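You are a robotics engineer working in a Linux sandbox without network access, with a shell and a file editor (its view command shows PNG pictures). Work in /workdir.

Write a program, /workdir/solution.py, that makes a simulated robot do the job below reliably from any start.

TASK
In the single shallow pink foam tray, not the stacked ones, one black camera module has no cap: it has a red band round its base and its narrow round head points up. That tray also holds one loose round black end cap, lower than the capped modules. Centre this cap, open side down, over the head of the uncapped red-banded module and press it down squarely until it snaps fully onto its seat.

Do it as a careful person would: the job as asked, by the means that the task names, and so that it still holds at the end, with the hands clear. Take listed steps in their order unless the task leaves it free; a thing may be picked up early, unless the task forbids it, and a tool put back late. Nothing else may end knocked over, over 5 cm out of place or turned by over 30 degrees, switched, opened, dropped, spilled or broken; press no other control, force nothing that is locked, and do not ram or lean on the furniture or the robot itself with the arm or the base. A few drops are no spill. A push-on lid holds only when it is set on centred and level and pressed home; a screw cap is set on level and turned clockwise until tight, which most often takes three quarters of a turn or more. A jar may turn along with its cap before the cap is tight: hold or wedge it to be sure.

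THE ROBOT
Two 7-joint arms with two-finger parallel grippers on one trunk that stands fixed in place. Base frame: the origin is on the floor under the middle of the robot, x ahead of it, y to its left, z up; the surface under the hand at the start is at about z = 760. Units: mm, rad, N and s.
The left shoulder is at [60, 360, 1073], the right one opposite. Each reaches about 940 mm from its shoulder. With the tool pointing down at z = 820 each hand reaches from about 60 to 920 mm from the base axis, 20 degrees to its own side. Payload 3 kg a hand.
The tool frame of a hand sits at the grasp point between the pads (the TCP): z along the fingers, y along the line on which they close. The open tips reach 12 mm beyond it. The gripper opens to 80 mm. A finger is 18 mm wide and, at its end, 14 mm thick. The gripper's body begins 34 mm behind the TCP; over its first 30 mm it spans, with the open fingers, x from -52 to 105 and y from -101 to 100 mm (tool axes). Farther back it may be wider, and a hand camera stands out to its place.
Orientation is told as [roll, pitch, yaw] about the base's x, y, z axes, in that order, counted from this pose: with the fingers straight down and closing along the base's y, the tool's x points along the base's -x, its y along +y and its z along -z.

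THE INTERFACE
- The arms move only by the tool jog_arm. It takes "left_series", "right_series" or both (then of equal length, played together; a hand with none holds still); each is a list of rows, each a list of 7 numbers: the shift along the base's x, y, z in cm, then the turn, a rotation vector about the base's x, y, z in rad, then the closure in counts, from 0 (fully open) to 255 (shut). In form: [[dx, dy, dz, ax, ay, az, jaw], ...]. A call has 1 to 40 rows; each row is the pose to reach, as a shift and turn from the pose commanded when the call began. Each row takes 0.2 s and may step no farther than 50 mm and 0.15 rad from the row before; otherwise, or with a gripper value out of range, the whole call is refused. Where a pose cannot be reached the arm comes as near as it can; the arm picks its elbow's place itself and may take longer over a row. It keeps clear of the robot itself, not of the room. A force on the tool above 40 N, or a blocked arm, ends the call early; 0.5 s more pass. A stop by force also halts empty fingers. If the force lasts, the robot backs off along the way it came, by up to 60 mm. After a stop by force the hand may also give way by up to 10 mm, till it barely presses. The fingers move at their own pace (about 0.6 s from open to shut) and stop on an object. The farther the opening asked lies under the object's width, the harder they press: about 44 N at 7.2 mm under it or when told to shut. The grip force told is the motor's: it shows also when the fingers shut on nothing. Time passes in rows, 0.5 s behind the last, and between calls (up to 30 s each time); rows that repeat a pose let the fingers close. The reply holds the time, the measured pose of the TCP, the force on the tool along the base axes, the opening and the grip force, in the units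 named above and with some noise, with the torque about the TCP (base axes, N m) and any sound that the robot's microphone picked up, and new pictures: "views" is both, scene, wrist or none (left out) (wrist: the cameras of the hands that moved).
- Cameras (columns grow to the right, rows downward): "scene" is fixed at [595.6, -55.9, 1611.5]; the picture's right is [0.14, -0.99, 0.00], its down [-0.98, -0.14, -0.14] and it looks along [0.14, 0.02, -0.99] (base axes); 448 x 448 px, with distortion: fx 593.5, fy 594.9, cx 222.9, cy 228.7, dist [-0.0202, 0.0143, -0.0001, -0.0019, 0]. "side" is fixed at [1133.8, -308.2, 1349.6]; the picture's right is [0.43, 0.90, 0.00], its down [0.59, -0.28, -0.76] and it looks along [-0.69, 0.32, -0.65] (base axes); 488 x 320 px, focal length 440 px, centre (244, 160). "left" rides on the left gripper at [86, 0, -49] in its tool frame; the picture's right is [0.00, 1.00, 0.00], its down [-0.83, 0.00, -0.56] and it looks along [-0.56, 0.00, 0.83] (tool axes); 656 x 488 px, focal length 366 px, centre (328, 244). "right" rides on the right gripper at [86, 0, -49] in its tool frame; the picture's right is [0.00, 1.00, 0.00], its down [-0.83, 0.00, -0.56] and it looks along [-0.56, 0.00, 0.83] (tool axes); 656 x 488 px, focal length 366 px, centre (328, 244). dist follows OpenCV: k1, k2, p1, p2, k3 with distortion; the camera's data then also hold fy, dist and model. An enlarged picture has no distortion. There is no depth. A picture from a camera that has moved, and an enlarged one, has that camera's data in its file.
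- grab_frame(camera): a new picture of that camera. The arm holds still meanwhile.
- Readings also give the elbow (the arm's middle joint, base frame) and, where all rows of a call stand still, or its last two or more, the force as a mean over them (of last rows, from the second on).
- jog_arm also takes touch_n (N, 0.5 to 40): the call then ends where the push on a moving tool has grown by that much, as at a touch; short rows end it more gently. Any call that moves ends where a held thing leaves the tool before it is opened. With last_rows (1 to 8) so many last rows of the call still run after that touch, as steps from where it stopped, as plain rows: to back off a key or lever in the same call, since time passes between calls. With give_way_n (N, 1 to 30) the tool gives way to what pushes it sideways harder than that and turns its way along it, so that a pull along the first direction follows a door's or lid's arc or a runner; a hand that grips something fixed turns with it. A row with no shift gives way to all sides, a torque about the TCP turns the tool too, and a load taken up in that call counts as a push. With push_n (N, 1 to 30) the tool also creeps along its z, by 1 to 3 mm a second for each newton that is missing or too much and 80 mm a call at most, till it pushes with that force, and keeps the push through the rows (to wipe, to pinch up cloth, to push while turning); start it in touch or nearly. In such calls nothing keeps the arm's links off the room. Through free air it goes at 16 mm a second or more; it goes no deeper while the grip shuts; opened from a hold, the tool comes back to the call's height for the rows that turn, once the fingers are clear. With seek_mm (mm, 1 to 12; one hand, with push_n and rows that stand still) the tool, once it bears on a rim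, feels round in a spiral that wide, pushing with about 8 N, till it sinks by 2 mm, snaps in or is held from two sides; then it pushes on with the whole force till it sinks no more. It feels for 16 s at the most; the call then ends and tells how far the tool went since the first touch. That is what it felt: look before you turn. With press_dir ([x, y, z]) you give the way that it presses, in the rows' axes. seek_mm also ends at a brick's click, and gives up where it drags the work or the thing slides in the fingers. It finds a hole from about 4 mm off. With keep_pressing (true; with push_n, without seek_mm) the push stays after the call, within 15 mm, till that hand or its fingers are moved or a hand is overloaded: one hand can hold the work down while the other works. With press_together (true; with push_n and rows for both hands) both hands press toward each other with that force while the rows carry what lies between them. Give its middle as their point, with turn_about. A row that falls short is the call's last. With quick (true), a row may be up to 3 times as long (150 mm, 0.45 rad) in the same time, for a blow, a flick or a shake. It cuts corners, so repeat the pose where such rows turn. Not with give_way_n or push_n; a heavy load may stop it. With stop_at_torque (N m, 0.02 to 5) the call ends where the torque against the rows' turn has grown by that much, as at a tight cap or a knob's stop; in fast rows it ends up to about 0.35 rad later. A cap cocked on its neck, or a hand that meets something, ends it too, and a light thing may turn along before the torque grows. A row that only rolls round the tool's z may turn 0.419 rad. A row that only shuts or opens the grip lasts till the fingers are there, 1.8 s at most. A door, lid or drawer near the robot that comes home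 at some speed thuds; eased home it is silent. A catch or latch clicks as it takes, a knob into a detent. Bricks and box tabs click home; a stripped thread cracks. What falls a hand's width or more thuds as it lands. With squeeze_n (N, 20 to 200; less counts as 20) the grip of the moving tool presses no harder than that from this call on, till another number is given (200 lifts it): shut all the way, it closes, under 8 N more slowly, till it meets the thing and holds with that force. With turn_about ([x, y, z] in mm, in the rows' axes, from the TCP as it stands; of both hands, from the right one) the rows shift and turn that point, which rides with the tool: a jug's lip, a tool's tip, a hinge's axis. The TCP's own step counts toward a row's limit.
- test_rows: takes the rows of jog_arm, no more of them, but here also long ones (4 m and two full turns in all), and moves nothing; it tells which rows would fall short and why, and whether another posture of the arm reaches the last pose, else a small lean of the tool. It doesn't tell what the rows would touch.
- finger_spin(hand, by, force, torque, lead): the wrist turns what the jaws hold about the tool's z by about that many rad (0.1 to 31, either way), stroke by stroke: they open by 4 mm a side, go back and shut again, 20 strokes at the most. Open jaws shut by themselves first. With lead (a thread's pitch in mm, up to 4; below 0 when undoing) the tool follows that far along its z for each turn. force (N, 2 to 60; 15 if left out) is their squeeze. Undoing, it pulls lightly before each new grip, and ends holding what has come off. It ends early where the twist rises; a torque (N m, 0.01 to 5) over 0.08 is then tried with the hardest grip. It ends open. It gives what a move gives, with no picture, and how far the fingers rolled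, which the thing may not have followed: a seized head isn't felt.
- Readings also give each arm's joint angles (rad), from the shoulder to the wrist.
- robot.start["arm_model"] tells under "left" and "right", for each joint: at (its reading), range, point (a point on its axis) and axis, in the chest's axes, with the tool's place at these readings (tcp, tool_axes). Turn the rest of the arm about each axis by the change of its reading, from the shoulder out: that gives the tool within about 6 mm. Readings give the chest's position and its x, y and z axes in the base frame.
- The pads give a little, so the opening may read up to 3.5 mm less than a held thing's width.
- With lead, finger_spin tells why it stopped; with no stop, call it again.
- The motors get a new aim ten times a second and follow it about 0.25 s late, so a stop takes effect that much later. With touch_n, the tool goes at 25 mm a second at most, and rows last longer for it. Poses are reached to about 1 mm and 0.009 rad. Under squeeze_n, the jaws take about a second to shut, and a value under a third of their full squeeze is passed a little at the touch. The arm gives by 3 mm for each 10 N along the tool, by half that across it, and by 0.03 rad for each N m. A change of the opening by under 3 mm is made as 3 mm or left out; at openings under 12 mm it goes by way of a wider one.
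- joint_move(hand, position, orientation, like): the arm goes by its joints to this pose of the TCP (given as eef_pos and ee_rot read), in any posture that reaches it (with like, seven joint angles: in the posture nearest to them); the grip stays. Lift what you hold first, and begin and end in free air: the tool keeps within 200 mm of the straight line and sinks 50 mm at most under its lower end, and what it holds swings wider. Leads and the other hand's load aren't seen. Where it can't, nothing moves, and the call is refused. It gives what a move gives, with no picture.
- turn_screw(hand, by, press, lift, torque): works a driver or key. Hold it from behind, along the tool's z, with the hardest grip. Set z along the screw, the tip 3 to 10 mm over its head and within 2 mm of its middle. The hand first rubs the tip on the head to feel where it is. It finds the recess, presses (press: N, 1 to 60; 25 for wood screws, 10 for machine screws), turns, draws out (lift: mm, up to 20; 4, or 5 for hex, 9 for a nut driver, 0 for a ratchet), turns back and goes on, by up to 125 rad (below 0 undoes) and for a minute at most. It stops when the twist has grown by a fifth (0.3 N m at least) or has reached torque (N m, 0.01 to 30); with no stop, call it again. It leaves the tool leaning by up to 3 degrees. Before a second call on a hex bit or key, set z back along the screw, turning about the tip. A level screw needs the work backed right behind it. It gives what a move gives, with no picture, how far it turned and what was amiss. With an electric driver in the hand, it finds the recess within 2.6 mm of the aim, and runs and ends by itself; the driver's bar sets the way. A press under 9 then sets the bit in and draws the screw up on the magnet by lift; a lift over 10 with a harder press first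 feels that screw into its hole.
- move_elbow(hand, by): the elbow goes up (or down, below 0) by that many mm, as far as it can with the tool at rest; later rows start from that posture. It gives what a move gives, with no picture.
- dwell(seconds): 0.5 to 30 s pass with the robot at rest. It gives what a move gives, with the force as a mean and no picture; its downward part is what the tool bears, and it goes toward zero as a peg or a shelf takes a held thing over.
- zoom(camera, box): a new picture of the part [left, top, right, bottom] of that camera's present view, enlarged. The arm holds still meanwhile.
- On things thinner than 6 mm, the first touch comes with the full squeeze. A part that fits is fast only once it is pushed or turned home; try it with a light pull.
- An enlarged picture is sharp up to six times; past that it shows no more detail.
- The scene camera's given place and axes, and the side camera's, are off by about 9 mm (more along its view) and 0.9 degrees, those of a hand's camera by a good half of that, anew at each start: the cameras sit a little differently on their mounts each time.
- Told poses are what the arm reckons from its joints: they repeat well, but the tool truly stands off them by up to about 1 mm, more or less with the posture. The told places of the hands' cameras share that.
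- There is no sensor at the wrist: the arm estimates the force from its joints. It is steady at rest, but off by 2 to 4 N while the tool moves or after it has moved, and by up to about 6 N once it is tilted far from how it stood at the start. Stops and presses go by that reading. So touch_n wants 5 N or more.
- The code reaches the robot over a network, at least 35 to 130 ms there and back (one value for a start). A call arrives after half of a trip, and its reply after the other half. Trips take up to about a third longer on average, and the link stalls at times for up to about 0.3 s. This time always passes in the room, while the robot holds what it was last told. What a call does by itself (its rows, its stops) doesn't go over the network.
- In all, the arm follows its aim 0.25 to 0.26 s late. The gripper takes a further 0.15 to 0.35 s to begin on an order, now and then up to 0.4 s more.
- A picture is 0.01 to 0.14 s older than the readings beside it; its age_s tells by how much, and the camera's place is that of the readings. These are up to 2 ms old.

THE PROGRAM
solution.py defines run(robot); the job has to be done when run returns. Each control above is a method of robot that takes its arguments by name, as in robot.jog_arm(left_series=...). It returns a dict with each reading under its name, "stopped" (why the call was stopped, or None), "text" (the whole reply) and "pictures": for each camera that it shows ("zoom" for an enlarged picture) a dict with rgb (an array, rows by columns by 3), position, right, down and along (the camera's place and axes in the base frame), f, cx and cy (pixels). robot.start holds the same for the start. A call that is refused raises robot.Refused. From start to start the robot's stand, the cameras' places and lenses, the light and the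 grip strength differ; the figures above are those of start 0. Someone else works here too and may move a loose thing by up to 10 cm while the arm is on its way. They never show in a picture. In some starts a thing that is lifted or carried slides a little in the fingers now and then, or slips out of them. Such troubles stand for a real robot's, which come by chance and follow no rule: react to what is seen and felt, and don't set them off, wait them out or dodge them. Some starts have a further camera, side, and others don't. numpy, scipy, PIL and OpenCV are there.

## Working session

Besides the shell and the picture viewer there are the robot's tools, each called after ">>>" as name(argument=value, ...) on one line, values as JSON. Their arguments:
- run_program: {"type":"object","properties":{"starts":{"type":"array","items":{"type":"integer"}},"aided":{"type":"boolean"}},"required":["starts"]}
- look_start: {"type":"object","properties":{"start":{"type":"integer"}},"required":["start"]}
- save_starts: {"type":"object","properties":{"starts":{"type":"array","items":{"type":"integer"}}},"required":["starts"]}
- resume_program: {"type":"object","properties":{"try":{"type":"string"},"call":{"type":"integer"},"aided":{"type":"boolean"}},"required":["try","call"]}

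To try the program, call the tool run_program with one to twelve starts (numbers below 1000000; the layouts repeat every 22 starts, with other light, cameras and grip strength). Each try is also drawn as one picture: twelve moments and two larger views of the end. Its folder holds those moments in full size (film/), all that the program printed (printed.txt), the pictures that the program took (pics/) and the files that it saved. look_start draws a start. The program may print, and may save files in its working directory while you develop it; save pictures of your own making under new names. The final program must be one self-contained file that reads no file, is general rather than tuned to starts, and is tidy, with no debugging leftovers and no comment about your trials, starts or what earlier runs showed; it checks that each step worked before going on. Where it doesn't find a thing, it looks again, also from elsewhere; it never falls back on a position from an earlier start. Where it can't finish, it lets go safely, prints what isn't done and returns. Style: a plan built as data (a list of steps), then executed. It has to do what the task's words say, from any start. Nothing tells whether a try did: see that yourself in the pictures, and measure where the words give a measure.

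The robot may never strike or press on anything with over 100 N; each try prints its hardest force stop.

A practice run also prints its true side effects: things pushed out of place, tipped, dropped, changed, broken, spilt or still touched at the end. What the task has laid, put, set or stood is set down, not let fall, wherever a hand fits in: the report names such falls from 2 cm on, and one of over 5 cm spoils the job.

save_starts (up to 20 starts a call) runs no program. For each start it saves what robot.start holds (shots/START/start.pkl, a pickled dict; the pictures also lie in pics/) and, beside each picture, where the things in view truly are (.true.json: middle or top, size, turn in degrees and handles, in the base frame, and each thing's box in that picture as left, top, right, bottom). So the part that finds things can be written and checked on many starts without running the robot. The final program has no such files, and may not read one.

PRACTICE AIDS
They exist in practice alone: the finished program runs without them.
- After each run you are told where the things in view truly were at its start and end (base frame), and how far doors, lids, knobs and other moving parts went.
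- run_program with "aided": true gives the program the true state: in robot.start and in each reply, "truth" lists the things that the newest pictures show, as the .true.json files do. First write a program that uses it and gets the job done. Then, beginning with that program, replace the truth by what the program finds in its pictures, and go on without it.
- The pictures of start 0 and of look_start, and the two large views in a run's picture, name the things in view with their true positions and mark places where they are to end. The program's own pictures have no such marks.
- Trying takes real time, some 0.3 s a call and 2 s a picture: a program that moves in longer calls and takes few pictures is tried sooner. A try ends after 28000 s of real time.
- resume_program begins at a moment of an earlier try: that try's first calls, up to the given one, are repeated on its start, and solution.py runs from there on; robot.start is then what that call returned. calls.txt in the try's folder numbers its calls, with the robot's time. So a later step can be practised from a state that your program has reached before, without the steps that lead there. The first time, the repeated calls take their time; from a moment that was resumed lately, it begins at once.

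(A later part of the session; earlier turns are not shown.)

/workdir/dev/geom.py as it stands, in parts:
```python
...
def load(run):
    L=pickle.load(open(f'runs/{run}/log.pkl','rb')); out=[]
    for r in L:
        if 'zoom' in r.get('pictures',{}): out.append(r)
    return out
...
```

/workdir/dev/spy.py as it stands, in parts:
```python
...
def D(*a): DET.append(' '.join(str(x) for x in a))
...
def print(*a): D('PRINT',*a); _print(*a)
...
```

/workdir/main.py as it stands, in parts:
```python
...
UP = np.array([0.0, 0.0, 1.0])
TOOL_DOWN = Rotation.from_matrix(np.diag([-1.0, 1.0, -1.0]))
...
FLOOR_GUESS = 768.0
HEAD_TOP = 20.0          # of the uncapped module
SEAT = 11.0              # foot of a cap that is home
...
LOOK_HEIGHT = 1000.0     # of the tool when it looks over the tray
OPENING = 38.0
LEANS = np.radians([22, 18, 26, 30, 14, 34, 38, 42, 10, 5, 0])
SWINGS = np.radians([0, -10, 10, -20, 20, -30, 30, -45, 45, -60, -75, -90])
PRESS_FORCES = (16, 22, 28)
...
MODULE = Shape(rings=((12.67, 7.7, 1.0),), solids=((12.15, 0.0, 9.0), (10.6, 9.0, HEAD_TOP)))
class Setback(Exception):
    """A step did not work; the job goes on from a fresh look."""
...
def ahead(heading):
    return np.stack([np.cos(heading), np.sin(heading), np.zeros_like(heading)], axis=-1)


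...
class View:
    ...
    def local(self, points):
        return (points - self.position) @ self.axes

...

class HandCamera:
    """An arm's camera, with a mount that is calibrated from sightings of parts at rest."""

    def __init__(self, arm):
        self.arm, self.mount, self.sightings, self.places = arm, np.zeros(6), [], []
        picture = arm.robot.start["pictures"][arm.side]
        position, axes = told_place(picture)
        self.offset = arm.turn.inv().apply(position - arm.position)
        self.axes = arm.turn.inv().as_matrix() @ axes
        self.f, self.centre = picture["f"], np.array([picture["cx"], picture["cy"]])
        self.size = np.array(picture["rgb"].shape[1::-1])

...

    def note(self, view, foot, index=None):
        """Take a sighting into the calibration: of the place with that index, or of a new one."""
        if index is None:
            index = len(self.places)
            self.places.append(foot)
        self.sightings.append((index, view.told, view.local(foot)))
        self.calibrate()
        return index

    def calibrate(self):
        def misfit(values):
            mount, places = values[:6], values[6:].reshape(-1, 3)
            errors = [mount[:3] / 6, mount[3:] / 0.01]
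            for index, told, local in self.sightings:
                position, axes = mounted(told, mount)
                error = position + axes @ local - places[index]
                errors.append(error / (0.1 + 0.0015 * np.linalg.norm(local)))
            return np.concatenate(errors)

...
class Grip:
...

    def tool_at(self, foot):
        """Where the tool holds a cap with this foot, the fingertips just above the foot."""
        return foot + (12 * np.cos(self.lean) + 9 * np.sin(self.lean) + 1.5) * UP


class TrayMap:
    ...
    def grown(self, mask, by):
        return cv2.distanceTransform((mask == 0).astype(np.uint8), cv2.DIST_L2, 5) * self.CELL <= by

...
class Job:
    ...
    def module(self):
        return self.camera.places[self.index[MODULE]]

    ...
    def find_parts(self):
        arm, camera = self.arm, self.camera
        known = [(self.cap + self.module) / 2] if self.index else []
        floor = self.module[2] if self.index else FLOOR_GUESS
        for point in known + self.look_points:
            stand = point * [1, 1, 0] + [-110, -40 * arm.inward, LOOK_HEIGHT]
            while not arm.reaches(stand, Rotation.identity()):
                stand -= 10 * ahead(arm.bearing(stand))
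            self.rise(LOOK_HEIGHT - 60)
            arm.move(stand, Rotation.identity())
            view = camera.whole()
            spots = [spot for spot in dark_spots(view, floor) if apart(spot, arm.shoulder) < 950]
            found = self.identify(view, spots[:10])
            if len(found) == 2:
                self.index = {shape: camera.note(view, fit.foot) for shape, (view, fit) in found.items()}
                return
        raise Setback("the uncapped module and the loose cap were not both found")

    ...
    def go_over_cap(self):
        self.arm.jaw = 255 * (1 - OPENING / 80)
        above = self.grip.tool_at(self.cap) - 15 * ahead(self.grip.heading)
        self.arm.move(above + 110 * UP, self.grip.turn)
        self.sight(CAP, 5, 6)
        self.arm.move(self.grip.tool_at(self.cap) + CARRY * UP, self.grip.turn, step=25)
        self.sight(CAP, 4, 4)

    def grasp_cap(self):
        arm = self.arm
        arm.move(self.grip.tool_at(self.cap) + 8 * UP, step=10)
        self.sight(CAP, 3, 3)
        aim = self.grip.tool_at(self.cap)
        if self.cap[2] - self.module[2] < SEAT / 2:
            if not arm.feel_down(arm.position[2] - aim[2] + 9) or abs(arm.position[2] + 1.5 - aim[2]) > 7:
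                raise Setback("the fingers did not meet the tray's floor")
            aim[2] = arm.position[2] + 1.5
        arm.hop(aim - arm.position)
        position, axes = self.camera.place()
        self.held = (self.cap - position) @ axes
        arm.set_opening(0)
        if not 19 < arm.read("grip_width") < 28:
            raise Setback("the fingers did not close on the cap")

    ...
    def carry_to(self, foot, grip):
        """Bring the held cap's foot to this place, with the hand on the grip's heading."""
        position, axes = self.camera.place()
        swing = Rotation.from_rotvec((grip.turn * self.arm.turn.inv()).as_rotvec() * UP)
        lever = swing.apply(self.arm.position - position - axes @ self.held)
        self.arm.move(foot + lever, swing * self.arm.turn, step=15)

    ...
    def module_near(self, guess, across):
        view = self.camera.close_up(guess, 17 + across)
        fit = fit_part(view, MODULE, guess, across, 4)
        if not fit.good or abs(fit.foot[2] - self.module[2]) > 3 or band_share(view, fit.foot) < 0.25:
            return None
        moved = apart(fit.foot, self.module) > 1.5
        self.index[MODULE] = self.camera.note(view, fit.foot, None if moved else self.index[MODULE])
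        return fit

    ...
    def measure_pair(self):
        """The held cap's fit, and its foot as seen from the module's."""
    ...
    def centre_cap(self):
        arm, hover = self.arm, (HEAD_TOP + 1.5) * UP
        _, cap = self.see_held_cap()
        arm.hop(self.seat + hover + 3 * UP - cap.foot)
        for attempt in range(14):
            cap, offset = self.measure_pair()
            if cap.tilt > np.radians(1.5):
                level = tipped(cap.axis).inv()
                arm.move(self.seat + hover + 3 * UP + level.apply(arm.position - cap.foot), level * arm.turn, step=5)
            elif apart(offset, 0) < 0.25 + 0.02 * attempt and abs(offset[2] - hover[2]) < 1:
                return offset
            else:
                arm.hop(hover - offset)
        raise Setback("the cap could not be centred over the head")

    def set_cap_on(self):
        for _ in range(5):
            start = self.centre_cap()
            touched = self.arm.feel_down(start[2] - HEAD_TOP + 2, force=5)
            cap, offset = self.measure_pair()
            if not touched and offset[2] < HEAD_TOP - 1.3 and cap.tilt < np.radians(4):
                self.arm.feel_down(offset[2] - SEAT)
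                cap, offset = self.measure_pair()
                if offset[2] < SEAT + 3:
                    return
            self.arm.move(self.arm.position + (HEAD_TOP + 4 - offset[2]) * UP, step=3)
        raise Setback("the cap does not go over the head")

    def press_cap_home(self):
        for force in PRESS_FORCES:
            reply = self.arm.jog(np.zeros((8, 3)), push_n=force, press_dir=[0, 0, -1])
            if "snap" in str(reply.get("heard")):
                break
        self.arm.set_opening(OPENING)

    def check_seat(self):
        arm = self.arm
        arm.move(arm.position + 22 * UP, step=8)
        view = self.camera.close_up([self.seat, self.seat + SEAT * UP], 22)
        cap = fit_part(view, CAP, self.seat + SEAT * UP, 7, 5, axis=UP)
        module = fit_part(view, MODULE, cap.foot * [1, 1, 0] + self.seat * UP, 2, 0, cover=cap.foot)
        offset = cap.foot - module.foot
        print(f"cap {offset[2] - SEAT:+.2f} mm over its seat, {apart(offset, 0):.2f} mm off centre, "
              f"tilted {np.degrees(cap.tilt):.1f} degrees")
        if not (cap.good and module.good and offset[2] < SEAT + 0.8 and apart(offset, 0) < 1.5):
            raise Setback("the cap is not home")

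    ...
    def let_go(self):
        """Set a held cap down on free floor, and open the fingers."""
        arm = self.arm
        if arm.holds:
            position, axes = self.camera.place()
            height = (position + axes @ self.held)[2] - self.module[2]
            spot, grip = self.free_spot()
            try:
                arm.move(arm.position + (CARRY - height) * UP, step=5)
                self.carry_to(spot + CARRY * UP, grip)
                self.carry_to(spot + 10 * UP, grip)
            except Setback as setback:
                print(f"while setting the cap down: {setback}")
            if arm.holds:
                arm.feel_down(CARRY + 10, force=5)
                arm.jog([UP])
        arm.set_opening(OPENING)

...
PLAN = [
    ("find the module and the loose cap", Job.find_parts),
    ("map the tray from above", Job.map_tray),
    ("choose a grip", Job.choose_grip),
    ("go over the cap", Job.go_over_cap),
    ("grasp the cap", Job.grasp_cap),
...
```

```bash
cd /workdir && grep -v "fit \|band\|mount" runs/009_start0/detail.txt | sed -n '150,$p' | cut -c1-200; grep -n -A14 "^#82 " runs/009_start0/detail.txt | cut -c1-150
```

```text
STEP choose a grip [20. 22.] [([756.0, -148.0, 778.0], 0), ([756.0, -148.0, 785.0], 0)]
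STEP go over the cap [17. 22.] [([756.0, -148.0, 778.0], 0), ([756.0, -148.0, 785.0], 0)]
#356 t372.5 r [741.1, -152.1, 903.7] [-0.004, 0.389, -2.846] F [1.2, -3.8, 1.0] w 37.9 q4 1.822   
#358 t374.5 r [756.2, -148.0, 821.8] [0.002, 0.384, -2.843] F [0.9, -1.5, -0.2] w 37.9 q4 1.702   
STEP grasp the cap [17. 22.] [([756.0, -148.0, 778.0], 0), ([756.0, -148.0, 785.0], 0)]
#360 t376.2 r [756.3, -149.0, 801.6] [0.002, 0.384, -2.845] F [-0.6, -1.3, -0.7] w 37.9 q4 1.682   
#362 t380.5 r [756.3, -148.8, 784.7] [0.002, 0.384, -2.843] F [-0.9, -1.7, 0.4] w 37.9 q4 1.663 {'touch_n': 6}  
PRINT could not grasp the cap: the fingers did not meet the tray's floor
#363 t382.1 r [756.3, -148.8, 784.7] [0.002, 0.384, -2.843] F [-0.9, -1.6, 0.4] w 37.9 q4 1.663   
STEP find the module and the loose cap [17. 22.] [([756.0, -148.0, 778.0], 0), ([756.0, -148.0, 785.0], 0)]
#364 t383.6 r [756.1, -148.7, 809.8] [0.002, 0.384, -2.845] F [0.0, -2.6, -0.5] w 37.9 q4 1.691   
#365 t385.4 r [711.7, -162.4, 939.8] [0.002, 0.384, -2.845] F [-0.8, -1.3, -1.4] w 37.9 q4 1.953   
#366 t389.3 r [677.8, -175.0, 970.1] [-0.002, 0.187, 1.72] F [-0.1, -1.9, -0.9] w 37.9 q4 1.759   
#367 t393.3 r [644.2, -187.8, 999.8] [0.005, 0.005, -0.002] F [0.1, -0.8, 0.1] w 37.9 q4 1.923   
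#374 t396.0 r [683.7, -138.2, 1000.2] [-0.002, -0.004, 0.0] F [0.9, -0.8, 0.3] w 37.9 q4 1.696   
#381 t399.0 r [683.5, -242.5, 1000.1] [0.002, 0.003, -0.002] F [0.5, -1.6, 1.4] w 37.9 q4 1.815   
STEP map the tray from above [17. 22.] [([756.0, -148.0, 778.0], 0), ([756.0, -148.0, 785.0], 0)]
#384 t403.4 r [691.3, -203.7, 979.5] [0.0, 0.263, 1.715] F [-0.1, -0.6, 0.7] w 37.9 q4 1.719   
#385 t407.3 r [698.9, -166.2, 961.0] [0.004, 0.524, -2.84] F [1.6, -2.5, 0.8] w 37.9 q4 2.075   
STEP choose a grip [17. 22.] [([756.0, -148.0, 778.0], 0), ([756.0, -148.0, 785.0], 0)]
STEP go over the cap [17. 22.] [([756.0, -148.0, 778.0], 0), ([756.0, -148.0, 785.0], 0)]
#389 t409.9 r [742.0, -152.7, 902.8] [-0.003, 0.379, -2.851] F [0.4, -0.6, -0.9] w 37.9 q4 1.813   
#391 t411.8 r [755.4, -148.2, 823.7] [-0.004, 0.386, -2.85] F [-0.1, -1.2, -0.7] w 37.9 q4 1.707   
STEP grasp the cap [17. 22.] [([756.0, -148.0, 778.0], 0), ([756.0, -148.0, 785.0], 0)]
#393 t413.6 r [755.7, -148.3, 802.9] [-0.003, 0.384, -2.85] F [0.8, 0.5, -0.2] w 37.9 q4 1.686   
#395 t415.5 r [755.9, -148.5, 794.4] [-0.004, 0.386, -2.85] F [0.0, -1.8, 0.2] w 37.9 q4 1.677   
#396 t417.4 r [755.8, -148.5, 794.4] [-0.004, 0.386, -2.85] F [-0.1, -1.8, 0.3] w 24.8 q4 1.677   
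STEP lift the cap [17. 22.] [([756.0, -148.0, 778.0], 0), ([756.0, -148.0, 785.0], 0)]
#397 t419.0 r [755.8, -149.0, 811.4] [-0.004, 0.386, -2.85] F [2.2, -1.3, -0.3] w 24.8 q4 1.696   
STEP carry it to the module [17. 22.] [([756.0, -148.0, 795.0], 0), ([756.0, -148.0, 802.0], 0)]
#399 t420.5 r [732.2, -156.1, 811.6] [-0.002, 0.388, -2.841] F [0.8, -0.4, 1.1] w 24.8 q4 1.799   
#401 t421.7 r [731.1, -156.2, 811.2] [-0.002, 0.388, -2.85] F [1.1, -2.3, -0.3] w 24.8 q4 1.805   
#407 t424.1 r [659.8, -177.7, 811.2] [-0.002, 0.389, -2.85] F [2.0, -2.2, 1.1] w 24.8 q4 2.075   
PRINT could not carry it to the module: the module is no longer where it was
#411 t425.6 r [659.8, -177.6, 811.0] [-0.002, 0.387, -2.85] F [1.1, -2.3, 0.7] w 24.8 q4 2.075   
#412 t427.9 r [719.3, -103.1, 810.6] [0.002, 0.384, -2.772] F [0.5, -2.0, 0.0] w 24.8 q4 1.773   
#413 t429.3 r [718.5, -103.1, 794.5] [0.0, 0.384, -2.763] F [-0.7, -2.0, 0.8] w 24.8 q4 1.759   
#414 t430.7 r [719.2, -103.0, 794.2] [0.002, 0.384, -2.763] F [-0.6, -1.9, 0.5] w 24.8 q4 1.756 {'touch_n': 5}  stopped in row 4 (right hand): the force on the tool changed by as much as was a
#415 t431.4 r [718.9, -102.8, 795.4] [0.002, 0.384, -2.763] F [0.7, -1.8, 0.3] w 24.8 q4 1.758   
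#416 t433.2 r [718.9, -102.8, 795.4] [0.002, 0.384, -2.763] F [0.7, -1.8, 0.4] w 37.6 q4 1.758   
#417 t434.7 r [719.0, -103.3, 820.4] [0.002, 0.384, -2.763] F [1.0, -1.3, -1.1] w 37.6 q4 1.784   
#418 t436.5 r [678.5, -119.2, 939.6] [0.002, 0.389, -2.765] F [0.2, -1.7, -0.2] w 37.6 q4 2.023   
146:#82 t111.2 r [679.0, -140.3, 1000.3] [0.002, 0.003, -0.004] F [0.8, -1.0, -0.9] w 37.6 q4 1.716   
147-     fit CAP [791.97 -99.87 776.7 ] tilt [-0.1 -0.4] q 0.69
148-     fit CAP [ 789.45 -252.78  777.82] tilt [0.3 0.1] q 0.62
149-     fit CAP [ 798.57 -208.06  777.44] tilt [0.2 0.1] q 0.61
150-     fit CAP [ 757.62 -250.66  777.98] tilt [-0.4 -0.3] q 0.65
151-     fit CAP [ 764.15 -215.76  778.29] tilt [ 0.6 -0.2] q 0.56
152-#89 t113.6 r [683.6, -138.2, 999.3] [0.004, -0.005, 0.005] F [-1.0, -3.4, -1.2] w 37.6 q4 1.702   
153-     fit CAP [ 791.62 -100.27  776.81] tilt [-0.3 -0.4] q 0.68
154-     fit CAP [ 789.38 -253.23  777.34] tilt [0.1 0.2] q 0.64
155-     fit CAP [ 798.46 -208.42  777.19] tilt [-0.1  0.1] q 0.62
156-     fit CAP [ 757.26 -250.97  777.82] tilt [ 0.1 -0.3] q 0.62
157-     fit CAP [ 764.06 -216.11  777.93] tilt [ 0.6 -0.2] q 0.56
158-#97 t118.6 r [682.9, -242.1, 1000.9] [-0.006, 0.0, -0.002] F [1.0, -1.7, -0.5] w 37.6 q4 1.819   
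159-     fit CAP [ 791.72 -100.32  776.18] tilt [-0.  -0.2] q 0.74
160-     fit MOD [ 792.05 -100.13  764.64] tilt [0. 0.] q 1.0
```

```bash
cd /workdir && ls runs/007_start2 runs/009_start0; tail -12 runs/007_start2/calls.txt | cut -c1-300; cat runs/007_start2/printed.txt | tail -20 | cut -c1-250; cat dev/base.py
```

```text
runs/007_start2:
calls.txt
detail.txt
film
film.png
log.pkl
pics
printed.txt
solution.py

runs/009_start0:
calls.txt
detail.txt
film
film.png
log.pkl
pics
printed.txt
solution.py
1 2.0 s jog_arm
2 4.8 s jog_arm
3 5.0 s zoom
4 5.1 s zoom
5 8.7 s jog_arm
6 8.8 s zoom
7 9.0 s zoom
8 12.8 s jog_arm
9 12.9 s zoom
10 13.1 s zoom
11 14.7 s jog_arm
12 14.8 s zoom
start t=0.0 red [790.0, -50.0, 778.0] yaw -90.0 tilt 0
v1 t=4.8 cap [800.0, 40.0, 774.0] yaw -90.0 tilt 0
red t=14.7 red [872.0, -102.0, 778.0] yaw -101.0 tilt 0
import numpy as np, pickle
from scipy.spatial.transform import Rotation as Rot
R0=np.diag([-1.,1,-1])
class Arm:
    def __init__(s, robot, side):
        s.r=robot; s.side=side; s.last=robot.start; s.jaw=0; s.log=[]
        s.rpy=np.array(robot.start[side+'_ee_rot'],float)
        if s.rpy[2]<-1.8: s.rpy[2]+=2*np.pi
    def get(s,k): return s.last[s.side+'_'+k]
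    @property
    def p(s): return np.array(s.get('eef_pos'),float)
    def jog(s,rows,**kw):
        rows=[[float(x) for x in r] for r in rows]
        s.last=s.r.jog_arm(**{s.side+'_series':rows},**kw); s.log.append(s.last)
        e=np.array(s.get('ee_rot')); e[2]+=2*np.pi*round((s.rpy[2]-e[2])/(2*np.pi)); s.rpy=e
        extra=[l for l in s.last['text'].split('\n') if not l.startswith(('left','right','chest','time','stopped'))]
        print(s.side,s.last['time'],s.get('eef_pos'),s.get('ee_rot'),(s.last['stopped'] or '')[:90],'q4',s.get('joint angles')[3],'F',s.last.get(s.side+'_mean force',s.get('contact_force')),'w',s.get('grip_width'),s.get('gripper_force'),extra)
        return s.last
    def go(s,p,rpy=None,jaw=None,step=35,hold=2,**kw):
        if jaw is not None: s.jaw=jaw
        p=np.array(p,float); rpy=s.rpy.copy() if rpy is None else np.array(rpy,float)
        if abs(rpy[2]-s.rpy[2])>2.5: s.go((p+s.p)/2,(rpy+s.rpy)/2,hold=0)
        d=p-s.p; e=rpy-s.rpy; Ri=Rot.from_euler('xyz',s.rpy).inv()
        n=int(max(1,np.ceil(np.linalg.norm(d)/step),np.ceil(np.linalg.norm(e)/0.13)))
        rows=[[*(d*k/n/10),*(Rot.from_euler('xyz',s.rpy+e*k/n)*Ri).as_rotvec(),s.jaw] for k in range(1,n+1)]; rows+=[rows[-1]]*hold
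        s.rpy=rpy
        return s.jog(rows,**kw)
    def still(s,n=3,jaw=None,**kw):
        if jaw is not None: s.jaw=jaw
        return s.jog([[0,0,0,0,0,0,s.jaw]]*n,**kw)
    def zoom(s,P,mm=24):
        pic=s.last['pictures'][s.side]; u,v=proj(pic,P); h=max(41,mm*pic['f']/np.linalg.norm(np.array(P)-pic['position']))
        w=h*656/488; u=np.clip(u,w,656-w); v=np.clip(v,h,488-h)
        z=s.r.zoom(camera=s.side,box=[int(u-w),int(v-h),int(u+w),int(v+h)]); s.log.append(z); return z
def proj(pic,P):
    d=np.array(P)-pic['position']; z=d@pic['along']
    return pic['cx']+pic['f']*(d@pic['right'])/z, pic['cy']+pic['f']*(d@pic['down'])/z
def things(r):
    T=r['truth']; red=[np.array(t['centre']) for t in T if 'red' in t['name']][0]
    caps=[t for t in T if t['name']=='round cap' and (t['centre'][2]<780 or np.hypot(*(t['centre']-red)[:2])<15)]
    return red,(caps[0] if caps else None)
def lean(P,tilt,dh=0,sy=-360):
    return np.array([0,np.radians(tilt),np.arctan2(P[1]-sy,P[0]-60)+np.pi+np.radians(dh)])
def jawfor(w): return 255*(1-w/80)
```

```bash
cd /workdir && cat > solution.py <<'E'
import numpy as np, pickle
def run(robot):
    log=[]; cum=np.array(robot.start['right_eef_pos'],float); out=[]
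    def jog(rows,tag,**kw):
        nonlocal cum
        r=robot.jog_arm(right_series=[[*map(float,np.array(d[:3])/10),*map(float,(list(d[3:]) or [0,0,0])),0] for d in rows],**kw)
        cum=cum+rows[-1][:3]; p=np.array(r['right_eef_pos'])
        out.append(f"{tag} d={np.round(rows[-1][:3],2)} err={np.round(p-cum,1)} rot={r['right_ee_rot']} {r['stopped'] or ''}")
    jog([np.array([150,100,-100])*k/6 for k in range(1,7)],'go')
    for i in range(6): jog([[0,0,(-1)**i*4]]*3,'v4')
    for i in range(8): jog([[0,0,-1]]*3,'v1')
    for i in range(6): jog([[0,0,-2]]*3,'v2')
    for i in range(6): jog([[0,0,(-1)**i*k] for k in (1,2,3,4)],'v4touch',touch_n=5)
    for i in range(8): jog([[.3,0,0]]*3,'x.3')
    for i in range(6): jog([[0,1.2,0]]*3,'y1.2')
    for i in range(6): jog([[0,0,4],[0,0,4],[0,0,0],[0,0,0]],'hop0')
    for i in range(6): jog([[.3,0,-1.5]]*3,'x.3 z-1.5')
    for i in range(4): jog([[0,0,0]]*3,'still')
    for i in range(5): jog([[0,0,0]]*3,'push',push_n=3,press_dir=[0,0,-1]) if i==0 else jog([[0,0,5]]*3,'after')
    open('detail.txt','w').write('\n'.join(out))
E
```

```text
(no output)
```

>>> run_program(starts=[0], aided=true)

```text
start 0: the program ran to its end; ended at 74 s after 62 calls; force stops 0; side effects: none; picture: runs/010_start0/film.png
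truly, at the start (base frame, mm): red-banded reject module middle [790.0, -100.0, 778.0], turned -90.0 degrees; round cap middle [757.0, -251.0, 785.0], turned 80.0 degrees; round cap middle [764.0, -216.0, 785.0], turned -150.0 degrees; camera module middle [757.0, -251.0, 778.0], turned 80.0 degrees; camera module middle [764.0, -216.0, 778.0], turned -150.0 degrees; round cap middle [800.0, -10.0, 774.0], turned -90.0 degrees; round cap middle [789.0, -253.0, 785.0], turned -140.0 degrees; round cap middle [798.0, -208.0, 785.0], turned -145.0 degrees; camera module middle [789.0, -253.0, 778.0], turned -140.0 degrees; camera module middle [798.0, -208.0, 778.0], turned -145.0 degrees; camera module middle [878.0, -336.0, 823.0], turned -97.0 degrees; camera module middle [878.0, -369.0, 823.0], turned -81.0 degrees; foam stacking tray middle [960.0, 377.0, 918.0], turned -90.0 degrees; foam channel tray middle [959.0, 392.0, 953.0], turned -88.0 degrees; foam stacking tray middle [931.0, 359.0, 782.0], turned -88.0 degrees; foam stacking tray middle [964.0, 374.0, 872.0], turned -91.0 degrees
truly, at the end (base frame, mm): red-banded reject module middle [790.0, -100.0, 778.0], turned -90.0 degrees; round cap middle [764.0, -216.0, 785.0], turned -150.0 degrees; camera module middle [764.0, -216.0, 778.0], turned -150.0 degrees; round cap middle [798.0, -208.0, 785.0], turned -145.0 degrees; camera module middle [798.0, -208.0, 778.0], turned -145.0 degrees; round cap middle [757.0, -251.0, 785.0], turned 80.0 degrees; camera module middle [757.0, -251.0, 778.0], turned 80.0 degrees; round cap middle [800.0, -10.0, 774.0], turned -90.0 degrees; round cap middle [789.0, -253.0, 785.0], turned -140.0 degrees; camera module middle [789.0, -253.0, 778.0], turned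 -140.0 degrees; foam work tray middle [930.0, -101.0, 774.0], turned -90.0 degrees; camera module middle [878.0, -336.0, 823.0], turned -97.0 degrees; camera module middle [912.0, -336.0, 823.0], turned -93.0 degrees; camera module middle [945.0, -336.0, 823.0], turned -93.0 degrees; camera module middle [979.0, -337.0, 823.0], turned -90.0 degrees; camera module middle [1012.0, -337.0, 823.0], turned -95.0 degrees
```

```bash
cd /workdir && cat runs/010_start0/detail.txt
```

```text
go d=[ 150.  100. -100.] err=[-0.4 -0.1  0.6] rot=[-0.002, 0.002, 0.0] 
v4 d=[0 0 4] err=[-0.1  0.3  0.2] rot=[0.0, -0.002, 0.0] 
v4 d=[ 0  0 -4] err=[-0.1  0.2  0.1] rot=[0.0, 0.0, 0.0] 
v4 d=[0 0 4] err=[-0.3  0.3  0.2] rot=[0.0, -0.002, 0.0] 
v4 d=[ 0  0 -4] err=[-0.2  0.1  0.2] rot=[0.0, 0.0, 0.0] 
v4 d=[0 0 4] err=[-0.2  0.2  0.2] rot=[0.0, -0.002, 0.0] 
v4 d=[ 0  0 -4] err=[-0.2  0.3  0. ] rot=[0.0, 0.0, 0.0] 
v1 d=[ 0  0 -1] err=[0.2 0.3 0. ] rot=[0.0, 0.0, 0.0] 
v1 d=[ 0  0 -1] err=[-0.1  0.  -0.2] rot=[0.0, 0.0, 0.0] 
v1 d=[ 0  0 -1] err=[-0.1  0.1  0.1] rot=[0.0, 0.0, 0.0] 
v1 d=[ 0  0 -1] err=[ 0.1  0.1 -0.1] rot=[0.0, 0.0, 0.0] 
v1 d=[ 0  0 -1] err=[ 0.   0.  -0.1] rot=[0.0, 0.0, 0.0] 
v1 d=[ 0  0 -1] err=[ 0.   0.  -0.2] rot=[0.0, 0.0, 0.0] 
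v1 d=[ 0  0 -1] err=[0.1 0.1 0. ] rot=[0.0, 0.0, 0.0] 
v1 d=[ 0  0 -1] err=[ 0.   0.1 -0.2] rot=[0.0, 0.0, 0.0] 
v2 d=[ 0  0 -2] err=[-0.1  0.  -0.1] rot=[0.0, 0.0, 0.0] 
v2 d=[ 0  0 -2] err=[ 0.2  0.  -0.2] rot=[0.0, 0.0, 0.0] 
v2 d=[ 0  0 -2] err=[-0.2  0.3 -0.2] rot=[0.0, 0.0, 0.0] 
v2 d=[ 0  0 -2] err=[ 0.   0.  -0.1] rot=[0.0, 0.0, 0.0] 
v2 d=[ 0  0 -2] err=[ 0.1 -0.2  0. ] rot=[0.0, 0.0, 0.0] 
v2 d=[ 0  0 -2] err=[0.1 0.  0.1] rot=[0.0, 0.0, 0.0] 
v4touch d=[0 0 4] err=[ 0.3 -0.4 -0.1] rot=[0.0, -0.002, 0.0] 
v4touch d=[ 0  0 -4] err=[ 0.2 -0.1 -0.8] rot=[0.0, 0.0, 0.0] 
v4touch d=[0 0 4] err=[ 0.1 -0.3 -0.2] rot=[0.0, 0.0, 0.0] 
v4touch d=[ 0  0 -4] err=[ 0.  -0.2 -0.2] rot=[0.0, 0.0, 0.0] 
v4touch d=[0 0 4] err=[0.  0.1 0. ] rot=[0.0, -0.002, 0.0] 
v4touch d=[ 0  0 -4] err=[ 0.  -0.1  0. ] rot=[0.0, 0.0, 0.0] 
x.3 d=[0.3 0.  0. ] err=[-0.2 -0.1  0.1] rot=[0.0, 0.0, 0.0] 
x.3 d=[0.3 0.  0. ] err=[-0.6 -0.1  0.1] rot=[0.0, 0.0, 0.0] 
x.3 d=[0.3 0.  0. ] err=[0.1 0.  0. ] rot=[0.0, 0.0, 0.0] 
x.3 d=[0.3 0.  0. ] err=[-0.2  0.   0.1] rot=[0.0, 0.0, 0.0] 
x.3 d=[0.3 0.  0. ] err=[-0.5  0.   0.1] rot=[0.0, 0.0, 0.0] 
x.3 d=[0.3 0.  0. ] err=[0.3 0.3 0.1] rot=[0.0, 0.0, 0.0] 
x.3 d=[0.3 0.  0. ] err=[0.  0.3 0.2] rot=[0.0, 0.0, 0.0] 
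x.3 d=[0.3 0.  0. ] err=[-0.3  0.2  0.2] rot=[0.0, 0.0, 0.0] 
y1.2 d=[0.  1.2 0. ] err=[-0.5 -0.2  0.2] rot=[0.0, 0.0, 0.0] 
y1.2 d=[0.  1.2 0. ] err=[-0.1  0.1  0. ] rot=[0.0, 0.0, 0.0] 
y1.2 d=[0.  1.2 0. ] err=[-0.2  0.1  0.2] rot=[0.0, 0.0, 0.0] 
y1.2 d=[0.  1.2 0. ] err=[-0.2 -0.2  0. ] rot=[0.0, 0.0, 0.0] 
y1.2 d=[0.  1.2 0. ] err=[ 0.6 -0.1  0.1] rot=[0.0, 0.0, 0.0] 
y1.2 d=[0.  1.2 0. ] err=[ 0.3 -0.3  0.2] rot=[0.0, 0.0, 0.0] 
hop0 d=[0 0 0] err=[ 0.2  0.5 -0.3] rot=[0.0, 0.0, 0.0] 
hop0 d=[0 0 0] err=[ 0.2  0.4 -0.2] rot=[0.0, 0.0, 0.0] 
hop0 d=[0 0 0] err=[0.2 0.4 0. ] rot=[0.0, 0.0, 0.0] 
hop0 d=[0 0 0] err=[ 0.2  0.4 -0.2] rot=[0.0, 0.0, 0.0] 
hop0 d=[0 0 0] err=[0.2 0.4 0.2] rot=[0.0, 0.0, 0.0] 
hop0 d=[0 0 0] err=[ 0.3  0.4 -0.2] rot=[0.0, 0.0, 0.0] 
x.3 z-1.5 d=[ 0.3  0.  -1.5] err=[ 0.   0.2 -0.1] rot=[0.0, 0.0, 0.0] 
x.3 z-1.5 d=[ 0.3  0.  -1.5] err=[-0.4  0.1  0.3] rot=[0.0, 0.0, 0.0] 
x.3 z-1.5 d=[ 0.3  0.  -1.5] err=[0.6 0.4 0.2] rot=[0.0, 0.0, 0.0] 
x.3 z-1.5 d=[ 0.3  0.  -1.5] err=[ 0.2  0.4 -0.3] rot=[0.0, 0.0, 0.0] 
x.3 z-1.5 d=[ 0.3  0.  -1.5] err=[0.  0.5 0.2] rot=[0.0, 0.0, 0.0] 
x.3 z-1.5 d=[ 0.3  0.  -1.5] err=[-0.4  0.4 -0.2] rot=[0.0, 0.0, 0.0] 
still d=[0 0 0] err=[-0.4  0.4 -0.2] rot=[0.0, 0.0, 0.0] 
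still d=[0 0 0] err=[-0.4  0.4 -0.2] rot=[0.0, 0.0, 0.0] 
still d=[0 0 0] err=[-0.4  0.4 -0.2] rot=[0.0, 0.0, 0.0] 
still d=[0 0 0] err=[-0.4  0.4 -0.2] rot=[0.0, 0.0, 0.0] 
push d=[0 0 0] err=[-0.3  0.4 -3.7] rot=[0.0, 0.0, 0.0] 
after d=[0 0 5] err=[-0.4  0.8 -3.3] rot=[0.0, 0.0, 0.0] 
after d=[0 0 5] err=[-0.1  0.5 -3.9] rot=[0.0, 0.0, 0.0] 
after d=[0 0 5] err=[-0.6  0.5 -3.5] rot=[0.0, 0.0, 0.0] 
after d=[0 0 5] err=[ 0.4  0.6 -3.4] rot=[0.0, 0.0, 0.0] 
```

```bash
cd /workdir && python - <<'E'
import json,glob,pickle
for n in range(20):
    T=json.load(open(glob.glob(f'shots/{n}/pics/*scene.true.json')[0]))
    T=T if isinstance(T,list) else T.get('things',T)
    st=pickle.load(open(f'shots/{n}/start.pkl','rb'))
    print(n,[t['centre'] for t in T if 'red' in t['name']],list(st['pictures']),st['right_eef_pos'],st['left_eef_pos'],st['chest position'],st['right_ee_rot'])
E
```

```text
0 [[790.0, -100.0, 778.0]] ['scene', 'right', 'left', 'side'] [536.1, -225.0, 1002.5] [608.9, 168.0, 966.8] [0.0, 0.1, 1073.1] [0.0, 0.0, 0.0]
1 [[740.0, -50.0, 778.0]] ['scene', 'right', 'left', 'side'] [548.8, -286.5, 1010.7] [488.2, 254.1, 1002.8] [-0.0, -0.1, 1073.1] [0.0, 0.0, 0.0]
2 [[790.0, -50.0, 778.0]] ['scene', 'right', 'left', 'side'] [580.9, -297.2, 1055.0] [493.3, 234.7, 1058.5] [-0.1, -0.0, 1073.0] [0.0, 0.0, 0.0]
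3 [[790.0, -100.0, 778.0]] ['scene', 'right', 'left', 'side'] [478.7, -293.6, 985.1] [630.7, 244.6, 1013.5] [0.0, 0.0, 1073.0] [0.0, 0.0, 0.0]
4 [[740.0, -50.0, 778.0]] ['scene', 'right', 'left', 'side'] [489.2, -168.0, 994.3] [577.8, 284.6, 1003.6] [0.1, 0.0, 1072.9] [0.0, 0.0, 0.0]
5 [[790.0, -50.0, 778.0]] ['scene', 'right', 'left', 'side'] [581.7, -296.4, 1012.1] [554.0, 284.3, 1041.5] [-0.1, 0.2, 1073.1] [0.0, 0.0, 0.0]
6 [[790.0, -100.0, 778.0]] ['scene', 'right', 'left', 'side'] [468.0, -212.9, 1065.6] [523.4, 147.4, 1015.1] [0.0, -0.0, 1073.0] [0.0, 0.0, -0.001]
7 [[740.0, -50.0, 778.0]] ['scene', 'right', 'left', 'side'] [525.2, -173.1, 1027.2] [514.3, 192.8, 966.5] [0.0, 0.1, 1073.0] [0.0, 0.0, 0.0]
8 [[790.0, -50.0, 778.0]] ['scene', 'right', 'left', 'side'] [608.2, -212.6, 1009.0] [501.3, 202.2, 967.3] [-0.0, -0.0, 1072.8] [0.0, 0.0, 0.0]
9 [[740.0, -50.0, 778.0]] ['scene', 'right', 'left', 'side'] [619.5, -263.5, 1015.9] [600.9, 300.5, 1024.7] [-0.0, -0.1, 1073.0] [0.0, 0.0, 0.0]
10 [[790.0, -50.0, 778.0]] ['scene', 'right', 'left', 'side'] [477.0, -241.6, 1004.2] [609.0, 304.1, 1065.1] [-0.1, -0.0, 1073.0] [0.0, 0.0, 0.0]
11 [[790.0, -50.0, 778.0]] ['scene', 'right', 'left', 'side'] [583.4, -308.0, 1000.9] [641.4, 234.8, 1004.1] [-0.0, -0.2, 1073.1] [0.0, 0.0, 0.0]
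12 [[790.0, -50.0, 778.0]] ['scene', 'right', 'left', 'side'] [617.1, -297.9, 1049.9] [531.0, 285.5, 1027.6] [0.1, -0.0, 1072.9] [0.0, 0.0, 0.0]
13 [[790.0, -50.0, 778.0]] ['scene', 'right', 'left', 'side'] [567.6, -300.5, 1007.3] [542.4, 274.6, 988.9] [0.0, 0.0, 1072.8] [0.0, 0.0, 0.0]
14 [[790.0, -50.0, 778.0]] ['scene', 'right', 'left', 'side'] [569.0, -314.5, 1011.7] [466.1, 230.8, 1036.5] [-0.1, -0.1, 1073.1] [0.0, 0.0, 0.0]
15 [[790.0, -50.0, 778.0]] ['scene', 'right', 'left', 'side'] [482.5, -229.7, 987.2] [537.5, 196.4, 998.5] [-0.1, 0.1, 1073.0] [0.0, 0.0, 0.0]
16 [[790.0, -50.0, 778.0]] ['scene', 'right', 'left', 'side'] [482.1, -236.5, 969.2] [490.4, 223.4, 1039.2] [0.2, -0.1, 1073.0] [0.0, 0.0, -0.002]
17 [[790.0, -50.0, 778.0]] ['scene', 'right', 'left', 'side'] [591.9, -214.4, 999.8] [564.0, 290.0, 1010.6] [0.0, -0.2, 1073.0] [0.0, 0.0, 0.0]
18 [[790.0, -50.0, 778.0]] ['scene', 'right', 'left', 'side'] [532.5, -281.9, 1004.9] [523.9, 197.9, 973.1] [0.1, 0.0, 1073.2] [0.0, 0.0, -0.002]
19 [[790.0, -50.0, 778.0]] ['scene', 'right', 'left', 'side'] [540.2, -299.8, 1039.7] [639.2, 198.5, 1023.2] [0.1, -0.2, 1073.0] [0.0, 0.0, 0.0]
```

```bash
cd /workdir && python - <<'E'
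s=open('main.py').read()
a=s.index('class Arm:'); b=s.index('class HandCamera:')
s=s[:a]+'''class Arm:
    """Moves of one arm. Rows count from the pose last commanded, which is kept as the aim.
    A turn is counted from the fingers-down pose, as the robot tells it."""

    def __init__(self, robot, side):
        self.robot, self.side, self.reply, self.jaw = robot, side, robot.start, 0.0
        self.aim, self.aim_turn = self.position, self.turn
        self.inward = 1 if side == "right" else -1
        model = robot.start["arm_model"][side]
        shoulder, elbow, wrist = (np.array(model["point"][k]) for k in (1, 3, 4))
        self.shoulder = shoulder + robot.start["chest position"]
        self.span = np.linalg.norm(elbow - shoulder) + np.linalg.norm(wrist - elbow)
        wrist = np.array(model["tool_axes"]) @ (wrist - model["tcp"])
        self.wrist_back, self.wrist_aside = -wrist[2], np.hypot(*wrist[:2])

    def read(self, name):
        return np.array(self.reply[f"{self.side}_{name}"], float)

    @property
    def position(self):
        return self.read("eef_pos")

    @property
    def turn(self):
        return Rotation.from_euler("xyz", self.read("ee_rot"))

    @property
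    def holds(self):
        return self.jaw == SHUT and self.read("grip_width") > 8

    def bearing(self, point):
        return np.arctan2(*(point - self.shoulder)[1::-1])

    def reaches(self, position, turn):
        axis = (turn * TOOL_DOWN).apply(UP)
        flange = position - self.wrist_back * axis - self.shoulder
        stretch = np.hypot(flange @ axis, np.linalg.norm(np.cross(flange, axis)) - self.wrist_aside)
        return stretch < self.span - 7

    def angles(self, turn):
        """Roll, pitch and yaw, the yaw counted the way round that the wrist can go."""
        roll, pitch, yaw = turn.as_euler("xyz")
        return np.array([roll, pitch, self.inward * ((self.inward * yaw + 1.2) % (2 * np.pi) - 1.2)])

    def jog(self, positions, turns=None, **options):
        """Through these poses, one a row; tells why that was stopped, or None."""
        rows = np.zeros((len(positions), 7))
        rows[:, :3], rows[:, 6] = (positions - self.aim) / 10, self.jaw
        if turns is not None:
            rows[:, 3:6] = (turns * self.aim_turn.inv()).as_rotvec()
        self.reply = self.robot.jog_arm(**{f"{self.side}_series": rows.tolist()}, **options)
        self.aim, self.aim_turn = positions[-1], self.aim_turn if turns is None else turns[-1]
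        if self.reply["stopped"] or "push_n" in options or np.linalg.norm(self.position - self.aim) > 5:
            self.aim, self.aim_turn = self.position, self.turn
        return self.reply["stopped"]

    def glide(self, positions, turns=None):
        if self.jog(positions, turns):
            raise Setback(f"a move was stopped ({self.reply['stopped']})")

    def move(self, position, turn=None, step=35.0):
        """Through free air, in a straight line; without a turn the hand keeps its own."""
        for _ in range(2):
            first = self.angles(self.aim_turn)
            last = first if turn is None else self.angles(turn)
            count = np.ceil(max(np.linalg.norm(position - self.aim) / step, np.linalg.norm(last - first) / 0.12, 1))
            parts = np.minimum(np.arange(1, count + 3) / count, 1)[:, None]
            positions, angles = self.aim + parts * (position - self.aim), first + parts * (last - first)
            for rows in np.array_split(np.arange(len(parts)), np.ceil(len(parts) / 22)):
                self.glide(positions[rows], None if turn is None else Rotation.from_euler("xyz", angles[rows]))
            if np.linalg.norm(self.position - position) < 5:
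                return
        raise Setback("the arm fell short of its aim")

    def hop(self, shift):
        """A fine move. The arm ignores tiny steps, so it rises a little and comes down anew."""
        top = np.r_[shift[:2], max(shift[2], 0) + 4]
        self.glide(self.aim + np.array([top * UP, top, top, (top + shift) / 2, shift, shift]))

    def feel_down(self, depth, force):
        """Straight down and slowly; tells whether a touch ended it."""
        parts = np.linspace(0, 1, np.clip(int(np.ceil(depth)), 1, 40) + 1)[1:, None]
        return self.jog(self.aim - depth * parts * UP, touch_n=force) is not None

    def stand_still(self, rows=5, **options):
        self.jog(np.tile(self.aim, (rows, 1)), **options)

    def set_opening(self, width):
        self.jaw = SHUT * (1 - width / 80)
        self.stand_still()


'''+s[b:]
s=s.replace('OPENING = 38.0\n','OPENING = 38.0\nSHUT = 255\n')
# floor in the calibration
s=s.replace('''        self.arm, self.mount, self.sightings, self.places = arm, np.zeros(6), [], []
''','''        self.arm, self.mount, self.sightings, self.places = arm, np.zeros(6), [], []
        self.floor, self.floor_doubt, self.on_floor = FLOOR_GUESS, 4.0, []
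''')
s=s.replace('''    def note(self, view, foot, index=None):
        """Take a sighting into the calibration: of the place with that index, or of a new one."""
        if index is None:
            index = len(self.places)
            self.places.append(foot)
        self.sightings.append((index, view.told, view.local(foot)))
        self.calibrate()
        return index
''','''    def note(self, view, foot, index=None, on_floor=False):
        """Take a sighting into the calibration: of the place with that index, or of a new one."""
        if index is None:
            index = len(self.places)
            self.places.append(foot)
            self.on_floor += [index] if on_floor else []
        self.sightings.append((index, view.told, view.local(foot)))
        self.calibrate()
        return index

    def note_floor(self, height):
        """Take the height at which the fingers felt the tray's floor into the calibration."""
        self.floor, self.floor_doubt = height, 0.5
        self.calibrate()
''')
s=s.replace('''            errors = [mount[:3] / 6, mount[3:] / 0.01]
''','''            errors = [mount[:3] / 6, mount[3:] / 0.01, (places[self.on_floor, 2] - self.floor) / self.floor_doubt]
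''')
s=s.replace('''    def tool_at(self, foot):
        """Where the tool holds a cap with this foot, the fingertips just above the foot."""
        return foot + (12 * np.cos(self.lean) + 9 * np.sin(self.lean) + 1.5) * UP
''','''    @property
    def tip_drop(self):
        """How far the fingertips reach below the tool's point."""
        return 12 * np.cos(self.lean) + 9 * np.sin(self.lean)

    def tool_at(self, foot):
        """Where the tool holds a cap with this foot, the fingertips just above the foot."""
        return foot + (self.tip_drop + 1.5) * UP
''')
s=s.replace('''        return cv2.distanceTransform((mask == 0).astype(np.uint8), cv2.DIST_L2, 5) * self.CELL <= by''','''        return cv2.distanceTransform((mask == 0).astype(np.uint8), cv2.DIST_L2, 5) <= by / self.CELL''')
s=s.replace('''camera.note(view, fit.foot) for shape, (view, fit) in found.items()}''','''camera.note(view, fit.foot, on_floor=shape is MODULE)
                              for shape, (view, fit) in found.items()}''')
s=s.replace('''None if moved else self.index[MODULE])''','''None if moved else self.index[MODULE], on_floor=True)''')
s=s.replace('''        aim = self.grip.tool_at(self.cap)
        if self.cap[2] - self.module[2] < SEAT / 2:
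            if not arm.feel_down(arm.position[2] - aim[2] + 9) or abs(arm.position[2] + 1.5 - aim[2]) > 7:
                raise Setback("the fingers did not meet the tray's floor")
            aim[2] = arm.position[2] + 1.5
        arm.hop(aim - arm.position)
''','''        if self.cap[2] - self.module[2] < SEAT / 2:
            touched = arm.feel_down(20, force=6)
            floor = arm.position[2] - self.grip.tip_drop
            if not touched or abs(floor - self.cap[2]) > 7:
                raise Setback("the fingers did not meet the tray's floor")
            self.camera.note_floor(floor)
        arm.hop(self.grip.tool_at(self.cap) - arm.aim)
''')
s=s.replace('self.arm.jaw = 255 * (1 - OPENING / 80)','self.arm.jaw = SHUT * (1 - OPENING / 80)')
s=s.replace('self.arm.feel_down(offset[2] - SEAT)','self.arm.feel_down(offset[2] - SEAT, force=6)')
s=s.replace('''            reply = self.arm.jog(np.zeros((8, 3)), push_n=force, press_dir=[0, 0, -1])
            if "snap" in str(reply.get("heard")):''','''            self.arm.stand_still(8, push_n=force, press_dir=[0, 0, -1])
            if "snap" in str(self.arm.reply.get("heard")):''')
s=s.replace('arm.move(arm.position + 22 * UP, step=8)','arm.move(arm.position + 22 * UP)')
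s=s.replace('arm.jog([UP])','arm.move(arm.position + UP)')
s=s.replace('''        swing = Rotation.from_rotvec((grip.turn * self.arm.turn.inv()).as_rotvec() * UP)''','''        swing = Rotation.from_rotvec((grip.turn * self.arm.aim_turn.inv()).as_rotvec() * UP)''')
s=s.replace('swing * self.arm.turn, step=15','swing * self.arm.aim_turn, step=15')
s=s.replace('level * arm.turn, step=5','level * arm.aim_turn, step=5')
open('main.py','w').write(s)
E
cat > dev/exp_capture.py <<'E'


def capture(self):
    arm=self.arm; rng=np.random.default_rng(1); h=self.grip.heading; out=[]
    def os(o): return np.array([o@ahead(h),o@ahead(h+np.pi/2),o[2]]).round(2)
    self.centre_cap()
    for k in range(26):
        want=np.r_[rng.uniform(-.75,.75,2),HEAD_TOP+1.2]
        cap,o=self.measure_pair(); arm.hop(want-o)
        cap,o1=self.measure_pair(); p1=arm.position; f1=arm.read('contact_force')[2]
        t=arm.feel_down(o1[2]-HEAD_TOP+2.2,5); lag=arm.position[2]-arm.aim[2]; f2=arm.read('contact_force')[2]
        cap,o2=self.measure_pair()
        D('TRY hover',os(o1),'tcp step',os(arm.position-p1),'after',os(o2),'lag',round(lag,1),'dF',round(f2-f1,1),'touch',t,'IN' if o2[2]<18.6 else 'miss','tilt',np.degrees([cap.axis@ahead(h),cap.axis@ahead(h+np.pi/2)]).round(1))
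        arm.move(arm.aim+4.5*UP,step=2)
PLAN.insert(7,('capture',capture))
E
cat main.py dev/exp_capture.py dev/spy.py > solution.py && python -c "import solution"
```

```text
(no output)
```

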